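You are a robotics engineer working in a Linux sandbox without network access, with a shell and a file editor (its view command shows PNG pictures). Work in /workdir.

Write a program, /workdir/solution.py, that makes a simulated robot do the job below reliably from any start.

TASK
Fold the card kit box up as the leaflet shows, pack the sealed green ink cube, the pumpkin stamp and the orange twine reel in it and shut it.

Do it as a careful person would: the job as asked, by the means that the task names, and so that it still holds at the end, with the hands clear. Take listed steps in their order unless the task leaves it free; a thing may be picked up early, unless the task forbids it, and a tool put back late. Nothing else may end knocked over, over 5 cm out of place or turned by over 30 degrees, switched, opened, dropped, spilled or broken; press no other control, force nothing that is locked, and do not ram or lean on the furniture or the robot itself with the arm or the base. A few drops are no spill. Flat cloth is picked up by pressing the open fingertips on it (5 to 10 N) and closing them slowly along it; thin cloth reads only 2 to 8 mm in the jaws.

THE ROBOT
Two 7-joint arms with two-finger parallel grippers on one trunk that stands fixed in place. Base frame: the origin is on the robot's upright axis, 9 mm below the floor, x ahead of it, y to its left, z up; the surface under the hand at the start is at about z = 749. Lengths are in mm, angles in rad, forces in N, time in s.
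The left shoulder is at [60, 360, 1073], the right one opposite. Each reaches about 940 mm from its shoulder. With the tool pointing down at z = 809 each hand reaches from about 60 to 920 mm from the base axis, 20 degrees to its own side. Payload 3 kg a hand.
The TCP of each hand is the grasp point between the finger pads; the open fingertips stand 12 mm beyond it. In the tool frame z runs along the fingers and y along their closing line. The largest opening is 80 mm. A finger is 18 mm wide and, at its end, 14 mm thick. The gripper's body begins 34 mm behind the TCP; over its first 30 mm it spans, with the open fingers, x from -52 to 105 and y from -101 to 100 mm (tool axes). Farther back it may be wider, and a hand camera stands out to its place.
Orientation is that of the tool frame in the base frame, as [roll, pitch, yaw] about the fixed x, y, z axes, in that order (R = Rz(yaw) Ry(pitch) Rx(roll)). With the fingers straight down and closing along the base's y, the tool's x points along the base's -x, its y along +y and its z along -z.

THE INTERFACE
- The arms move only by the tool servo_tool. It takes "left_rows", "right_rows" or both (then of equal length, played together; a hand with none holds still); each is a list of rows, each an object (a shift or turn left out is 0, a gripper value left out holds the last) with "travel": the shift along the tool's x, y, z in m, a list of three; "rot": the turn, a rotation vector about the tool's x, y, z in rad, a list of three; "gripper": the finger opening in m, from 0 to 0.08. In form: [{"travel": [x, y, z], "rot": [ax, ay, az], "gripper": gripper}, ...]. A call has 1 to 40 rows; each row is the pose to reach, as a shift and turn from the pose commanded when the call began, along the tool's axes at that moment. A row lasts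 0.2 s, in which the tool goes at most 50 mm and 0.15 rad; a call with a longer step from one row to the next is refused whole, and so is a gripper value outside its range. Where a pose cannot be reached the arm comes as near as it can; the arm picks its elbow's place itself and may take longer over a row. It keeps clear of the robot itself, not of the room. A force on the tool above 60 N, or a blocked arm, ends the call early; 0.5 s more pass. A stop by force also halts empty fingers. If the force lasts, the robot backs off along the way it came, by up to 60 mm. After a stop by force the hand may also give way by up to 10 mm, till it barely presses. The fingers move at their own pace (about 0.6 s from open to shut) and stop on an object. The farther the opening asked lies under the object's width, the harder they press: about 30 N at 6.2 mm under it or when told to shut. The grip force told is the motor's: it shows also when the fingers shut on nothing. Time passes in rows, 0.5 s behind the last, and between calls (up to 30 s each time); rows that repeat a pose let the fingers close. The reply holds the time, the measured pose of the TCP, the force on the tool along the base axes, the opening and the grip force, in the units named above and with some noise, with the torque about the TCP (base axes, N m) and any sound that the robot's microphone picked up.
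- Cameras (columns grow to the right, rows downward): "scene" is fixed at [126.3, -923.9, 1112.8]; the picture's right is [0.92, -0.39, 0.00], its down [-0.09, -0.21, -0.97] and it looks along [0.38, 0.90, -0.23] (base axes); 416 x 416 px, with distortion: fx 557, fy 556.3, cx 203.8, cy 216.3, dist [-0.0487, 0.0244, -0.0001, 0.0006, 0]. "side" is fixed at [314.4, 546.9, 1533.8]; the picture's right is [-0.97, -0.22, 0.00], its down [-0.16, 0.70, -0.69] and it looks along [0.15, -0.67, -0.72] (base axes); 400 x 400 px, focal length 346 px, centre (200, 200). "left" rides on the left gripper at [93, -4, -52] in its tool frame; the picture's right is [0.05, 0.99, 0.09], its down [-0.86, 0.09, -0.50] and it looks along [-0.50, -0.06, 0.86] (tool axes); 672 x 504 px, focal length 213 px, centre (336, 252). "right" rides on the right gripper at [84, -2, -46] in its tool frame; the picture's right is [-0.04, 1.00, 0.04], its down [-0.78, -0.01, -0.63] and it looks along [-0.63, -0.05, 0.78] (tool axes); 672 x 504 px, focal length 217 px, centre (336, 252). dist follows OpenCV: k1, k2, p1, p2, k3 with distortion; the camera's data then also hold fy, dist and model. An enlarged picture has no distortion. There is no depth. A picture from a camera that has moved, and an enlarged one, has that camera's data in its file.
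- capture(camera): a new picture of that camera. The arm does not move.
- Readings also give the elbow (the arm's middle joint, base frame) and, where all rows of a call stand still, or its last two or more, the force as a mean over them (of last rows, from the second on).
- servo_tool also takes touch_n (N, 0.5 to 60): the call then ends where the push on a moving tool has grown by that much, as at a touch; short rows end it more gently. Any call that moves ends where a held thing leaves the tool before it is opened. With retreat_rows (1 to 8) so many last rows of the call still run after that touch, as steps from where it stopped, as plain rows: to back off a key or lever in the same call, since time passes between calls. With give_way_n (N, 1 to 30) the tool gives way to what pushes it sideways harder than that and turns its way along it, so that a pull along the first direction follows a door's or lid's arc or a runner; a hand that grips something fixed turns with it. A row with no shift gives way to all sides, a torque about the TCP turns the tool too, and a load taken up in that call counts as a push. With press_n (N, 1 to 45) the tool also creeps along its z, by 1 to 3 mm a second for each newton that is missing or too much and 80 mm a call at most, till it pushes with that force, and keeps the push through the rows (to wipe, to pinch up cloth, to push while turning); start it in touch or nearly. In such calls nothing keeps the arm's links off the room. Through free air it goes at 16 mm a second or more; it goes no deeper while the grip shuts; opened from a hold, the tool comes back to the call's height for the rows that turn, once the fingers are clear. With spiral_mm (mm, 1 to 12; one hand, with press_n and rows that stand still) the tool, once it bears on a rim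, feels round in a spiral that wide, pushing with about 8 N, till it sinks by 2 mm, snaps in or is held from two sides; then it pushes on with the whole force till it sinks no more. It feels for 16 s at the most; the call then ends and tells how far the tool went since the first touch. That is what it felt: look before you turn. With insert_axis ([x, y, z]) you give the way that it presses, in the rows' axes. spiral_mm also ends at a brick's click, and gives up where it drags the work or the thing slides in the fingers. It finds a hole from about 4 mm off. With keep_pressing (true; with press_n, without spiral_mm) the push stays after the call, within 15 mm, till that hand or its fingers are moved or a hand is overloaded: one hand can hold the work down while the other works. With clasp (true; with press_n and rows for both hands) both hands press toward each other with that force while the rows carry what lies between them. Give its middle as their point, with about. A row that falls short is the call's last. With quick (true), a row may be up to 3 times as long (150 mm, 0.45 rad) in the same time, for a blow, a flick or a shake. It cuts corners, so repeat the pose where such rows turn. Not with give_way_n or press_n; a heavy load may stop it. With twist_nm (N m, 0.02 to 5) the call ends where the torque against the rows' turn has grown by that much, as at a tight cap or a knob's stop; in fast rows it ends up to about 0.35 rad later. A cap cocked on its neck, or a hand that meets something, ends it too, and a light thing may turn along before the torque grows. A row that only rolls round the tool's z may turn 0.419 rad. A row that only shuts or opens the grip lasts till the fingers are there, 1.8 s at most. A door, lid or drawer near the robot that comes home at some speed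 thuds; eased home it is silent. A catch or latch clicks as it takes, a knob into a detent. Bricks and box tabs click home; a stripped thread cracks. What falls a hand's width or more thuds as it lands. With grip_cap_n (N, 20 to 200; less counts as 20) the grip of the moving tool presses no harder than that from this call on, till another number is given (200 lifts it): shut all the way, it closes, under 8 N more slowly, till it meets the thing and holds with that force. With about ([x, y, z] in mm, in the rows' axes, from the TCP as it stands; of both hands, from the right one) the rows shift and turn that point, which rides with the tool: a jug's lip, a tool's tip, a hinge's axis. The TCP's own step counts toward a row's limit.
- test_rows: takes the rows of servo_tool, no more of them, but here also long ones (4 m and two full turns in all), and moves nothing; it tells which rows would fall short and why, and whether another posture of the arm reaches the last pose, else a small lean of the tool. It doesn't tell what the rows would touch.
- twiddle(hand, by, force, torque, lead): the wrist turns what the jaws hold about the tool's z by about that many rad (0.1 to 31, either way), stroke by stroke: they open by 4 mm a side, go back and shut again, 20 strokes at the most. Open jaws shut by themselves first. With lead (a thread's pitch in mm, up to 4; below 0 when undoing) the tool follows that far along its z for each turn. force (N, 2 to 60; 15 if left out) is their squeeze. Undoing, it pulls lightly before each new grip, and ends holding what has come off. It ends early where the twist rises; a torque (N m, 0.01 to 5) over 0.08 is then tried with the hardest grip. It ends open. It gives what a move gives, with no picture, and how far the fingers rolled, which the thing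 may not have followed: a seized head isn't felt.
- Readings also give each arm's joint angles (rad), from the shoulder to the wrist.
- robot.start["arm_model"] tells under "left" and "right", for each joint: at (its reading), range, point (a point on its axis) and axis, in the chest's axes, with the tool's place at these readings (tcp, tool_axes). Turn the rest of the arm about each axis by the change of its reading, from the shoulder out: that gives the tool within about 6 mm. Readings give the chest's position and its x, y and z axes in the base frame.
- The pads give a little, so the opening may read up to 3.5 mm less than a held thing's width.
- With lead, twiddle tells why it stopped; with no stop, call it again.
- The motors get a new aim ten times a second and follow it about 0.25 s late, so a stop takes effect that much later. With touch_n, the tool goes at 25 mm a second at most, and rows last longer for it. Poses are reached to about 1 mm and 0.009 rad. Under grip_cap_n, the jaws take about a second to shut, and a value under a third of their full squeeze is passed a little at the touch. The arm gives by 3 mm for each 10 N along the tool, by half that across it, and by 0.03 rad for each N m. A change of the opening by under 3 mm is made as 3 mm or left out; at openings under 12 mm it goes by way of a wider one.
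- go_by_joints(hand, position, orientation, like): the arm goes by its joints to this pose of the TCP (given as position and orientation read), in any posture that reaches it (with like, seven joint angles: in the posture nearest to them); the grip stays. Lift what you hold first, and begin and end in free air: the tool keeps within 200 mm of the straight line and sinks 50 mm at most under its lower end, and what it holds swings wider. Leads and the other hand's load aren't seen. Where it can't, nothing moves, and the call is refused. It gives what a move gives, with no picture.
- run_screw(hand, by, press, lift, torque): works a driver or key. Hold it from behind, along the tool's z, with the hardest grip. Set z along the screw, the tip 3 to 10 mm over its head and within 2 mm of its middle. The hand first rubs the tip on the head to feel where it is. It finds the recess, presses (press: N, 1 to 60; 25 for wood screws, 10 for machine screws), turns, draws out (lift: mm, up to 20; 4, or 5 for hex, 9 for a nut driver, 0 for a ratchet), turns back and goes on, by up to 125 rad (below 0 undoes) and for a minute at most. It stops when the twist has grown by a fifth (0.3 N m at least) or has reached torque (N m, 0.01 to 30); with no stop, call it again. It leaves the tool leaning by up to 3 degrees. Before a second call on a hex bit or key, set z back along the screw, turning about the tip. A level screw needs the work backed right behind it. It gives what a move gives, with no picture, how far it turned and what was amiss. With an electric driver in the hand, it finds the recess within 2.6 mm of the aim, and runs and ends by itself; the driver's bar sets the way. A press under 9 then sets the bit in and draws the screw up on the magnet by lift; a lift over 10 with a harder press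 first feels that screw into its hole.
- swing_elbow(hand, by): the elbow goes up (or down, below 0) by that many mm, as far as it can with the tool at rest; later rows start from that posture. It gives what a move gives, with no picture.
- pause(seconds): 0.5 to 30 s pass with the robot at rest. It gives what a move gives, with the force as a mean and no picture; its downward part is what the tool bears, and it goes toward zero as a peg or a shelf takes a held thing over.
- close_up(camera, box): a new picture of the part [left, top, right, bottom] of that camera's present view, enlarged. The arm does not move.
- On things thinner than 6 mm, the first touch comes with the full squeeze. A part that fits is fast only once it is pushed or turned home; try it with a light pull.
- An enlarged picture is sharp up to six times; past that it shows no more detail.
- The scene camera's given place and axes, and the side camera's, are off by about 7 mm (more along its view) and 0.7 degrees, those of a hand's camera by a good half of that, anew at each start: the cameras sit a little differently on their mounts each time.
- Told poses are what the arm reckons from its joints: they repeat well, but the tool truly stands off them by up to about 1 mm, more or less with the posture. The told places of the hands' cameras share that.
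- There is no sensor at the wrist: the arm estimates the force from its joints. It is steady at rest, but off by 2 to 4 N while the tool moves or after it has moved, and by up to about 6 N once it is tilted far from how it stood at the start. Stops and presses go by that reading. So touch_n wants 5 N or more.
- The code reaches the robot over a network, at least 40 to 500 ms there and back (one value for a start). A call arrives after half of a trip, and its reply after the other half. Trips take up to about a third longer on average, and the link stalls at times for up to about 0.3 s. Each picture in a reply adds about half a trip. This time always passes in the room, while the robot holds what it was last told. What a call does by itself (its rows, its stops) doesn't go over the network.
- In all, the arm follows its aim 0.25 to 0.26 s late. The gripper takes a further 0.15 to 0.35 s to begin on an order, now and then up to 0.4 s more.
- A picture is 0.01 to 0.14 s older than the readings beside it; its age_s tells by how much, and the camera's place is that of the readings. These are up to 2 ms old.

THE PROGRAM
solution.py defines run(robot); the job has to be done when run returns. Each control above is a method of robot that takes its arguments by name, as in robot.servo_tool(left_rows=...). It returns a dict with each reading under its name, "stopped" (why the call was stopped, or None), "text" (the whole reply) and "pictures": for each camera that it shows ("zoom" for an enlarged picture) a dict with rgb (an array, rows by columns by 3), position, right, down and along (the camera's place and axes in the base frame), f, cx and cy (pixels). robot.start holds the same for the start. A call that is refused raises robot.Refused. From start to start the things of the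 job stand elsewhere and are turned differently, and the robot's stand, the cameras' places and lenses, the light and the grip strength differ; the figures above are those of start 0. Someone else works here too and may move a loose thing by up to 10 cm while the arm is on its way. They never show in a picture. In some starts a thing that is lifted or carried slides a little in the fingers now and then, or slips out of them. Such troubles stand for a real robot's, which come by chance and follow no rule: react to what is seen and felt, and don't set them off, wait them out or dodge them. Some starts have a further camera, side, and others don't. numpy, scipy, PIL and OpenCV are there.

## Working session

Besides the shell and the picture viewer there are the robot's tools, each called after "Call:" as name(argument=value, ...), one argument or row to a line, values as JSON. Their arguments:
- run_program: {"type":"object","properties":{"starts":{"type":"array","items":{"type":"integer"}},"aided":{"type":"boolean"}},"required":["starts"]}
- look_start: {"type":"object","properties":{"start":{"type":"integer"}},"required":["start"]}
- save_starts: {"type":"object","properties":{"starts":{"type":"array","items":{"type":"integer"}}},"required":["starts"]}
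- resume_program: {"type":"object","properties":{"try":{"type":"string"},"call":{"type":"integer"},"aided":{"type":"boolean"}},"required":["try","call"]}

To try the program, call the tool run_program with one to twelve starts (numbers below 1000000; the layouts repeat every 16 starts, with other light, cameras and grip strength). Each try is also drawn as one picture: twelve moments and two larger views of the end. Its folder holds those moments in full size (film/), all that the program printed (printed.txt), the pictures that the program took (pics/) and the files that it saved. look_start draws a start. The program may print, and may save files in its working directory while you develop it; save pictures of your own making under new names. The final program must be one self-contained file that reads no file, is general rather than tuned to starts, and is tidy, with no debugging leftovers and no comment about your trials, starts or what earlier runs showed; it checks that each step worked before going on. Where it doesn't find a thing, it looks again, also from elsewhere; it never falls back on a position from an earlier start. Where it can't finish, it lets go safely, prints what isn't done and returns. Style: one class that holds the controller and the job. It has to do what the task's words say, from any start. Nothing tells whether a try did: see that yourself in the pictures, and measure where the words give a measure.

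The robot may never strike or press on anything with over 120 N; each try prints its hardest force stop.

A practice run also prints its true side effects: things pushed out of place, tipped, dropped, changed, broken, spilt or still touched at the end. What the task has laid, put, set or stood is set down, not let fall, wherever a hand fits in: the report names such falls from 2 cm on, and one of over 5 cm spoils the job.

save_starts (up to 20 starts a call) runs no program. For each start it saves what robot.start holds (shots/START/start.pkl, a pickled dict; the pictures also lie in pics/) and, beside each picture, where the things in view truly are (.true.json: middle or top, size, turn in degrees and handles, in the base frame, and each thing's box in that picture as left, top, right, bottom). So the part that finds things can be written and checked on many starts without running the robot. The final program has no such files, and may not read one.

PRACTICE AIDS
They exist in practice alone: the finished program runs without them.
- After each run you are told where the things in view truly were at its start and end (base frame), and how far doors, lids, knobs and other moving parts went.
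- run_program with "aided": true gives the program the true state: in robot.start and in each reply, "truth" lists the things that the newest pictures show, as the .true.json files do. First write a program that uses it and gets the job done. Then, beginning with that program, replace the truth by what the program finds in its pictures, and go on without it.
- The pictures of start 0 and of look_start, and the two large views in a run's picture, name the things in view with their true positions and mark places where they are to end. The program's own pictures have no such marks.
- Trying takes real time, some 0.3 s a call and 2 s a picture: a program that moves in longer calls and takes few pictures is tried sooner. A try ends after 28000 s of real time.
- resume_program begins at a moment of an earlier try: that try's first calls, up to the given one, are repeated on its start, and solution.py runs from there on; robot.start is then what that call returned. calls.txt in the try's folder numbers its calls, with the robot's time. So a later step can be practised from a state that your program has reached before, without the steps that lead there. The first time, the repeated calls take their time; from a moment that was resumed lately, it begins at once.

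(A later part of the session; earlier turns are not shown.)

View /workdir/tmp/a.png

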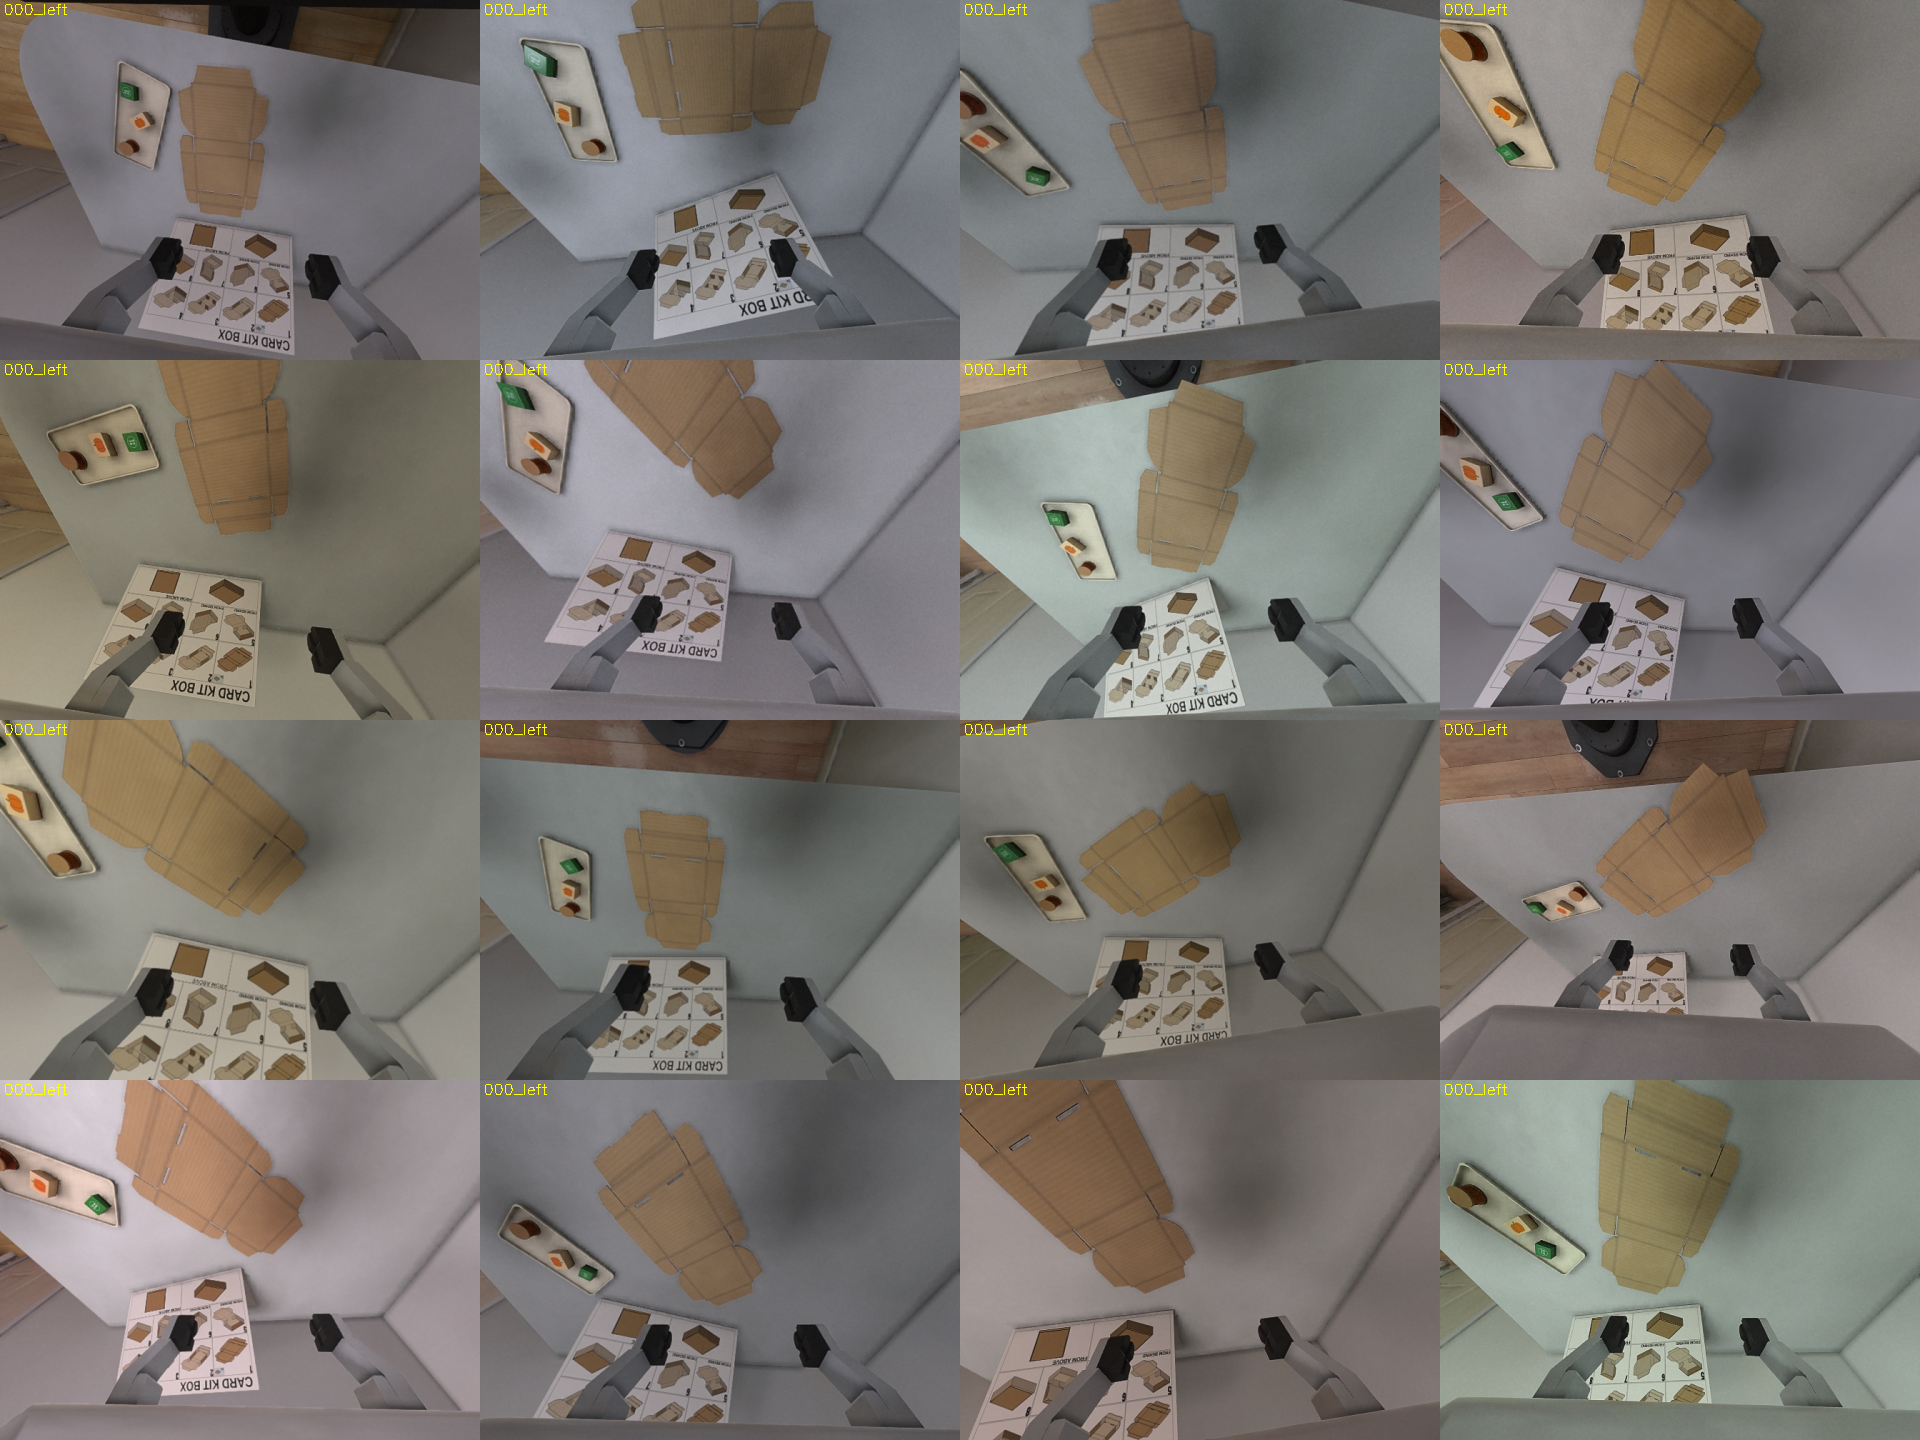

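```bash
cd /workdir && ls && ls dev tmp && wc -l dev/*.py
```

```text
__pycache__
dev
pics
runs
shots
solution.py
start0
tmp
dev:
e1.py
e2.py
e3.py
job.py
job_066.py
lib.py
mk
run.py

tmp:
a.png
arm.py
b.png
comp.py
dry.py
hand.py
lay.py
m0.png
m1.png
m2.png
m3.png
mont.py
p
post.py
rect.py
sum.py
top.py
    8 dev/e1.py
   18 dev/e2.py
   13 dev/e3.py
  241 dev/job.py
  241 dev/job_066.py
  128 dev/lib.py
    2 dev/run.py
  651 total
```

```bash
cd /workdir && cat dev/lib.py dev/mk dev/run.py tmp/p
```

```text
import numpy as np, json, cv2
from scipy.spatial.transform import Rotation as Rot
A=lambda *a: np.array(a,float)
def rx(d): return Rot.from_euler('x',d,degrees=True).as_matrix()
def ry(d): return Rot.from_euler('y',d,degrees=True).as_matrix()
def rz(d): return Rot.from_euler('z',d,degrees=True).as_matrix()
DOWN=np.diag([1.,-1,-1])   # camera toward +x
np.set_printoptions(precision=1,suppress=True,linewidth=200)
SH={'right side':'Rs','left side':'Ls','right front ear':'Rfe','left front ear':'Lfe','right back ear':'Rbe','left back ear':'Lbe','front wall':'fw','wall top':'wt','inner wall':'iw','back wall':'bw','lid':'lid','right lid wing':'Rw','left lid wing':'Lw','lid flap':'fl'}
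ARM={'left': {'at': [0.18169, -0.01431, 0.1028, 2.11988, 0.00262, 1.0362, 0.28344], 'range': [[-2.86234, 2.86234], [-1.72788, 1.72788], [-2.86234, 2.86234], [0.10472, 3.03687], [-2.86234, 2.86234], [-0.57596, 3.12414], [-3.64774, 2.07694]], 'point': [[60.0, 360.0, 0.0], [60.0, 360.0, 0.0], [55.6, 360.8, 316.0], [134.7, 337.7, 317.1], [492.2, 233.3, 192.4], [492.2, 233.3, 192.4], [576.7, 208.7, 85.3]], 'axis': [[0.0, 0.0, -1.0], [0.1807, 0.9835, 0.0], [0.014, -0.0026, -0.9999], [0.2806, 0.9598, 0.0015], [-0.8259, 0.2407, 0.5098], [0.2793, 0.9602, -0.0009], [0.0006, 0.0007, 1.0]], 'slides': [False, False, False, False, False, False, False], 'tcp': [576.6, 208.6, -14.7], 'tool_axes': [[-1.0, -0.0003, 0.0006], [-0.0003, 1.0, -0.0007], [-0.0006, -0.0007, -1.0]]}, 'right': {'at': [0.09756, 0.12235, 0.08046, 2.06315, -0.01222, 0.95627, 0.18378], 'range': [[-2.86234, 2.86234], [-1.72788, 1.72788], [-2.86234, 2.86234], [0.10472, 3.03687], [-2.86234, 2.86234], [-0.57596, 3.12414], [-3.64774, 2.07694]], 'point': [[60.0, -360.0, 0.0], [60.0, -360.0, 0.0], [98.4, -356.2, 313.6], [178.9, -341.7, 303.6], [534.4, -276.5, 149.7], [534.4, -276.5, 149.7], [620.9, -260.3, 42.8]], 'axis': [[0.0, 0.0, 1.0], [-0.0974, 0.9952, 0.0], [0.1214, 0.0119, 0.9925], [-0.1764, 0.9843, 0.0098], [0.8034, 0.1497, -0.5763], [-0.1834, 0.983, -0.0002], [0.0003, -0.0001, -1.0]], 'slides': [False, False, False, False, False, False, False], 'tcp': [620.9, -260.4, -57.2], 'tool_axes': [[-1.0, -0.0006, -0.0003], [-0.0006, 1.0, -0.0001], [0.0003, -0.0001, -1.0]]}}
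class Abort(Exception): pass
class Dev:
    def __init__(s,robot):
        s.r=robot; s.st=robot.start; s.cmd={}; s.T={}; s.grip={}; s.n=0
        s.take(robot.start)
        for h in('left','right'): s.sync(h); s.grip[h]=s.st[h+'_finger_gap']
        s.O=np.zeros(3); s.B=np.eye(3); s.states={}; s.mem={}
        if RESUME:
            z=RESUME; s.n=z['n']; s.O=np.array(z['O']); s.B=np.array(z['B']); s.mem=z['mem']
            s.cmd={h:(np.array(p),np.array(R)) for h,(p,R) in z['cmd'].items()}
            s.T={**z['T'],**s.T}
    def keep(s):
        s.states[s.n]=dict(n=s.n,O=s.O.tolist(),B=s.B.tolist(),cmd={h:(p.tolist(),R.tolist()) for h,(p,R) in s.cmd.items()},mem=dict(s.mem),T=dict(s.T),st={k:v for k,v in s.st.items() if k.startswith(('left_','right_'))})
    def take(s,r):
        if 'left_position' in r: s.st=r
        s.fresh=set()
        for t in r.get('truth') or []: s.T[t['name']]=t; s.fresh.add(t['name'])
        return r
    def pose(s,h): return np.array(s.st[h+'_position']),Rot.from_euler('xyz',s.st[h+'_orientation']).as_matrix()
    def sync(s,h): s.cmd[h]=s.pose(h)
    def frame(s,z=None):
        t=s.T['card kit box']; s.O=A(t['centre'][0],t['centre'][1],t['foot_top_z'][0] if z is None else z); s.B=rz(t['yaw'])
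    def loc(s,h,meas=False):
        p,R=s.pose(h) if meas else s.cmd[h]; return s.B.T@(p-s.O),s.B.T@R
    def go(s,left=None,right=None,v=200,w=0.7,hold=0,tag=None,**kw):
        """waypoints (p,R[,grip]) in box frame"""
        W={h:(x if isinstance(x,list) else [x]) for h,x in(('left',left),('right',right)) if x is not None}
        m=max(len(x) for x in W.values()); cur={h:s.cmd[h] for h in W}; path={h:[] for h in W}
        for i in range(m):
            tg={};n=1
            for h,x in W.items():
                q=x[min(i,len(x)-1)]
                p=cur[h][0] if q[0] is None else s.O+s.B@np.array(q[0],float); R=cur[h][1] if q[1] is None else s.B@q[1]
                rv=Rot.from_matrix(cur[h][1].T@R).as_rotvec(); tg[h]=(p,R,rv,q[2] if len(q)>2 else None)
                n=max(n,int(np.ceil(max(np.linalg.norm(p-cur[h][0])/(v*.2),np.linalg.norm(rv)/(w*.2)))))
            for h,(p,R,rv,g) in tg.items():
                for k in range(1,n+1): path[h].append((cur[h][0]+(p-cur[h][0])*k/n,cur[h][1]@Rot.from_rotvec(rv*k/n).as_matrix(),g))
                cur[h]=(p,R)
        for h in W: path[h]+=[path[h][-1]]*hold
        N=len(path[h])
        for a in range(0,N,40):
            rows={}
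            for h in W:
                p0,R0=s.cmd[h]; rows[h+'_rows']=[]
                for p,R,g in path[h][a:a+40]:
                    d=dict(travel=list(R0.T@(p-p0)/1000),rot=list(Rot.from_matrix(R0.T@R).as_rotvec()))
                    if g is not None: d['gripper']=g/1000
                    rows[h+'_rows'].append(d)
                s.cmd[h]=(p,R)
            r=s.take(s.r.servo_tool(**rows,**kw)); s.n+=1; s.keep()
            ex=[l for l in r['text'].split('\n') if not l.startswith(('stops so','t:','left_','right_','chest','left joints','right joints','truth'))]
            if ex: print('  !',ex)
            if 'out of reach' in r['text'] or 'passed its limit' in r['text']:
                s.log('ABORT'); raise Abort()
            if r['stopped']:
                for h in W: s.sync(h)
                break
        if tag is not None: s.log(tag,list(W))
        return r
    def fk(s,h,q):
        m=ARM[h]; R=np.eye(3); t=np.array(s.st['chest position'],float); ax=[]
        for a,c,d in zip(np.array(m['axis']),np.array(m['point']),q-m['at']):
            ax.append((R@a,R@c+t)); Q=Rot.from_rotvec(a*d).as_matrix(); t=t+R@(c-Q@c); R=R@Q
        p=R@m['tcp']+t
        return p,R@np.array(m['tool_axes']).T,np.array([np.r_[np.cross(a,p-c)/300,a] for a,c in ax]).T
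    def ik(s,h,p,R,q5=-.9):
        lo,hi=np.array(ARM[h]['range']).T; best=None
        for q7 in(-.8,-2.6,1.):
            q=A(0,.8,.6,2,q5,.6,q7)
            for _ in range(60):
                p1,R1,J=s.fk(h,q); e=np.r_[(p-p1)/300,Rot.from_matrix(R@R1.T).as_rotvec()]; J[:,4]=0
                if np.linalg.norm(e)<1e-3: return q
                d=J.T@np.linalg.solve(J@J.T+1e-4*np.eye(6),e); q=np.clip(q+d*min(1,.4/abs(d).max()),lo,hi)
    def place(s,h,w,q5=-.9,tag='place'):
        p,R=s.O+s.B@w[0],s.B@w[1]; q=s.ik(h,p,R,q5)
        s.take(s.r.go_by_joints(hand=h,position=list(p),orientation=list(Rot.from_matrix(R).as_euler('xyz')),like=list(q))); s.n+=1
        s.cmd[h]=(p,R); s.keep(); s.log(tag,[h])
    def test(s,h,ws):
        p0,R0=s.cmd[h]
        rows=[dict(travel=list(R0.T@(s.O+s.B@q[0]-p0)/1000),rot=list(Rot.from_matrix(R0.T@s.B@q[1]).as_rotvec())) for q in ws]
        s.n+=1; return s.r.test_rows(**{h+'_rows':rows})
    def log(s,tag,hs=('left','right')):
        s.keep()
        o=f'{s.n} {tag}:'
        for h in hs:
            o+=f" {h[0]}{s.loc(h,1)[0]} e{s.loc(h,1)[0]-s.loc(h)[0]} F{s.B.T@np.array(s.st[h+'_wrist_force'])} g{s.st[h+'_finger_gap']} w{s.st[h+'_joint angles'][4]:.1f}"
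            e=np.degrees(Rot.from_matrix(s.cmd[h][1].T@s.pose(h)[1]).magnitude())
            if e>1: o+=f' rot{e:.0f}'
            if tag=='ABORT' or tag.endswith('*'): o+=f" el{s.st[h+'_elbow']} q{np.round(s.st[h+'_joint angles'],2).tolist()}"
        print(' '.join(o.replace('[ ','[').split()),s.ang())
    def ang(s,full=False):
        o=[]; last=getattr(s,'last',{})
        for k,n in SH.items():
            t=s.T.get('card kit box '+k)
            if t and (full or t['now']!=last.get(n,0)): o.append(f"{n}={t['now']:.0f}"+('' if t['name'] in s.fresh else '?')); last[n]=t['now']
        t=s.T.get('card kit box')
        if t:
            b=(tuple(t['centre']),t['yaw'],t['tilt'])
            if b!=last.get('b'): o.append(f"box{t['centre']},{t['yaw']},{t['tilt']}".replace('.0','')); last['b']=b
        s.last=last
        return '| '+' '.join(o)
    def cap(s,cam):
        s.n+=1; return s.take(s.r.capture(camera=cam))['pictures'][cam]
    def zoom(s,cam,P,X,half):
        d=np.array(X)-P['position']; z=d@P['along']; c=A(P['cx']+P['f']*(d@P['right'])/z,P['cy']+P['f']*(d@P['down'])/z); r=half*P['f']/z
        s.n+=1; return s.take(s.r.close_up(camera=cam,box=[int(max(0,x)) for x in(c[0]-r,c[1]-r,c[0]+r,c[1]+r)]))['pictures']['zoom']
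def ori(az,lean_az=0,lean=0):
    """tool x toward azimuth az; top of the hand leans toward lean_az"""
    return rz(lean_az)@ry(lean)@rz(-lean_az)@rz(az)@DOWN
def at(p,R,off=(0,0,12),g=None):
    return (np.array(p,float)-R@np.array(off,float),R)+(() if g is None else (g,))
cs=lambda a:np.cos(np.radians(a)); sn=lambda a:np.sin(np.radians(a))

def run(robot):
    d=Job(robot)
    try: main(d)
    except Abort: d.look()
    finally: json.dump(d.states,open('states.json','w'))
cd /workdir
python3 - "$@" <<'F' > solution.py
import sys,json,glob
if len(sys.argv)>1:
    f=glob.glob('runs/%03d_*/**/states.json'%int(sys.argv[1]),recursive=True)[0]
    z=json.load(open(f))[sys.argv[2]]; z['n']=int(sys.argv[-1]); print('RESUME=',repr(z))
else: print('RESUME=None')
F
cat dev/lib.py dev/job.py dev/run.py >> solution.py; python3 -m py_compile solution.py
python3 tmp/dry.py 2>&1 | tail -14
def main(s):
    for e in((0,0,0),(3,-7,0),(-3,7,0)): s.shut(e,True)
#!/bin/sh
# compact print: tmp/p RUN [grep]
grep -E "${2:-.}" /workdir/runs/$(printf %03d $1)_*/printed.txt | sed -E 's/ w-?[0-9.]+//g; s/ e\[[^]]*\]//g; s/ [A-Za-z]+=[-0-9]+\?//g; s/([0-9])\.[0-9]?/\1/g'
```

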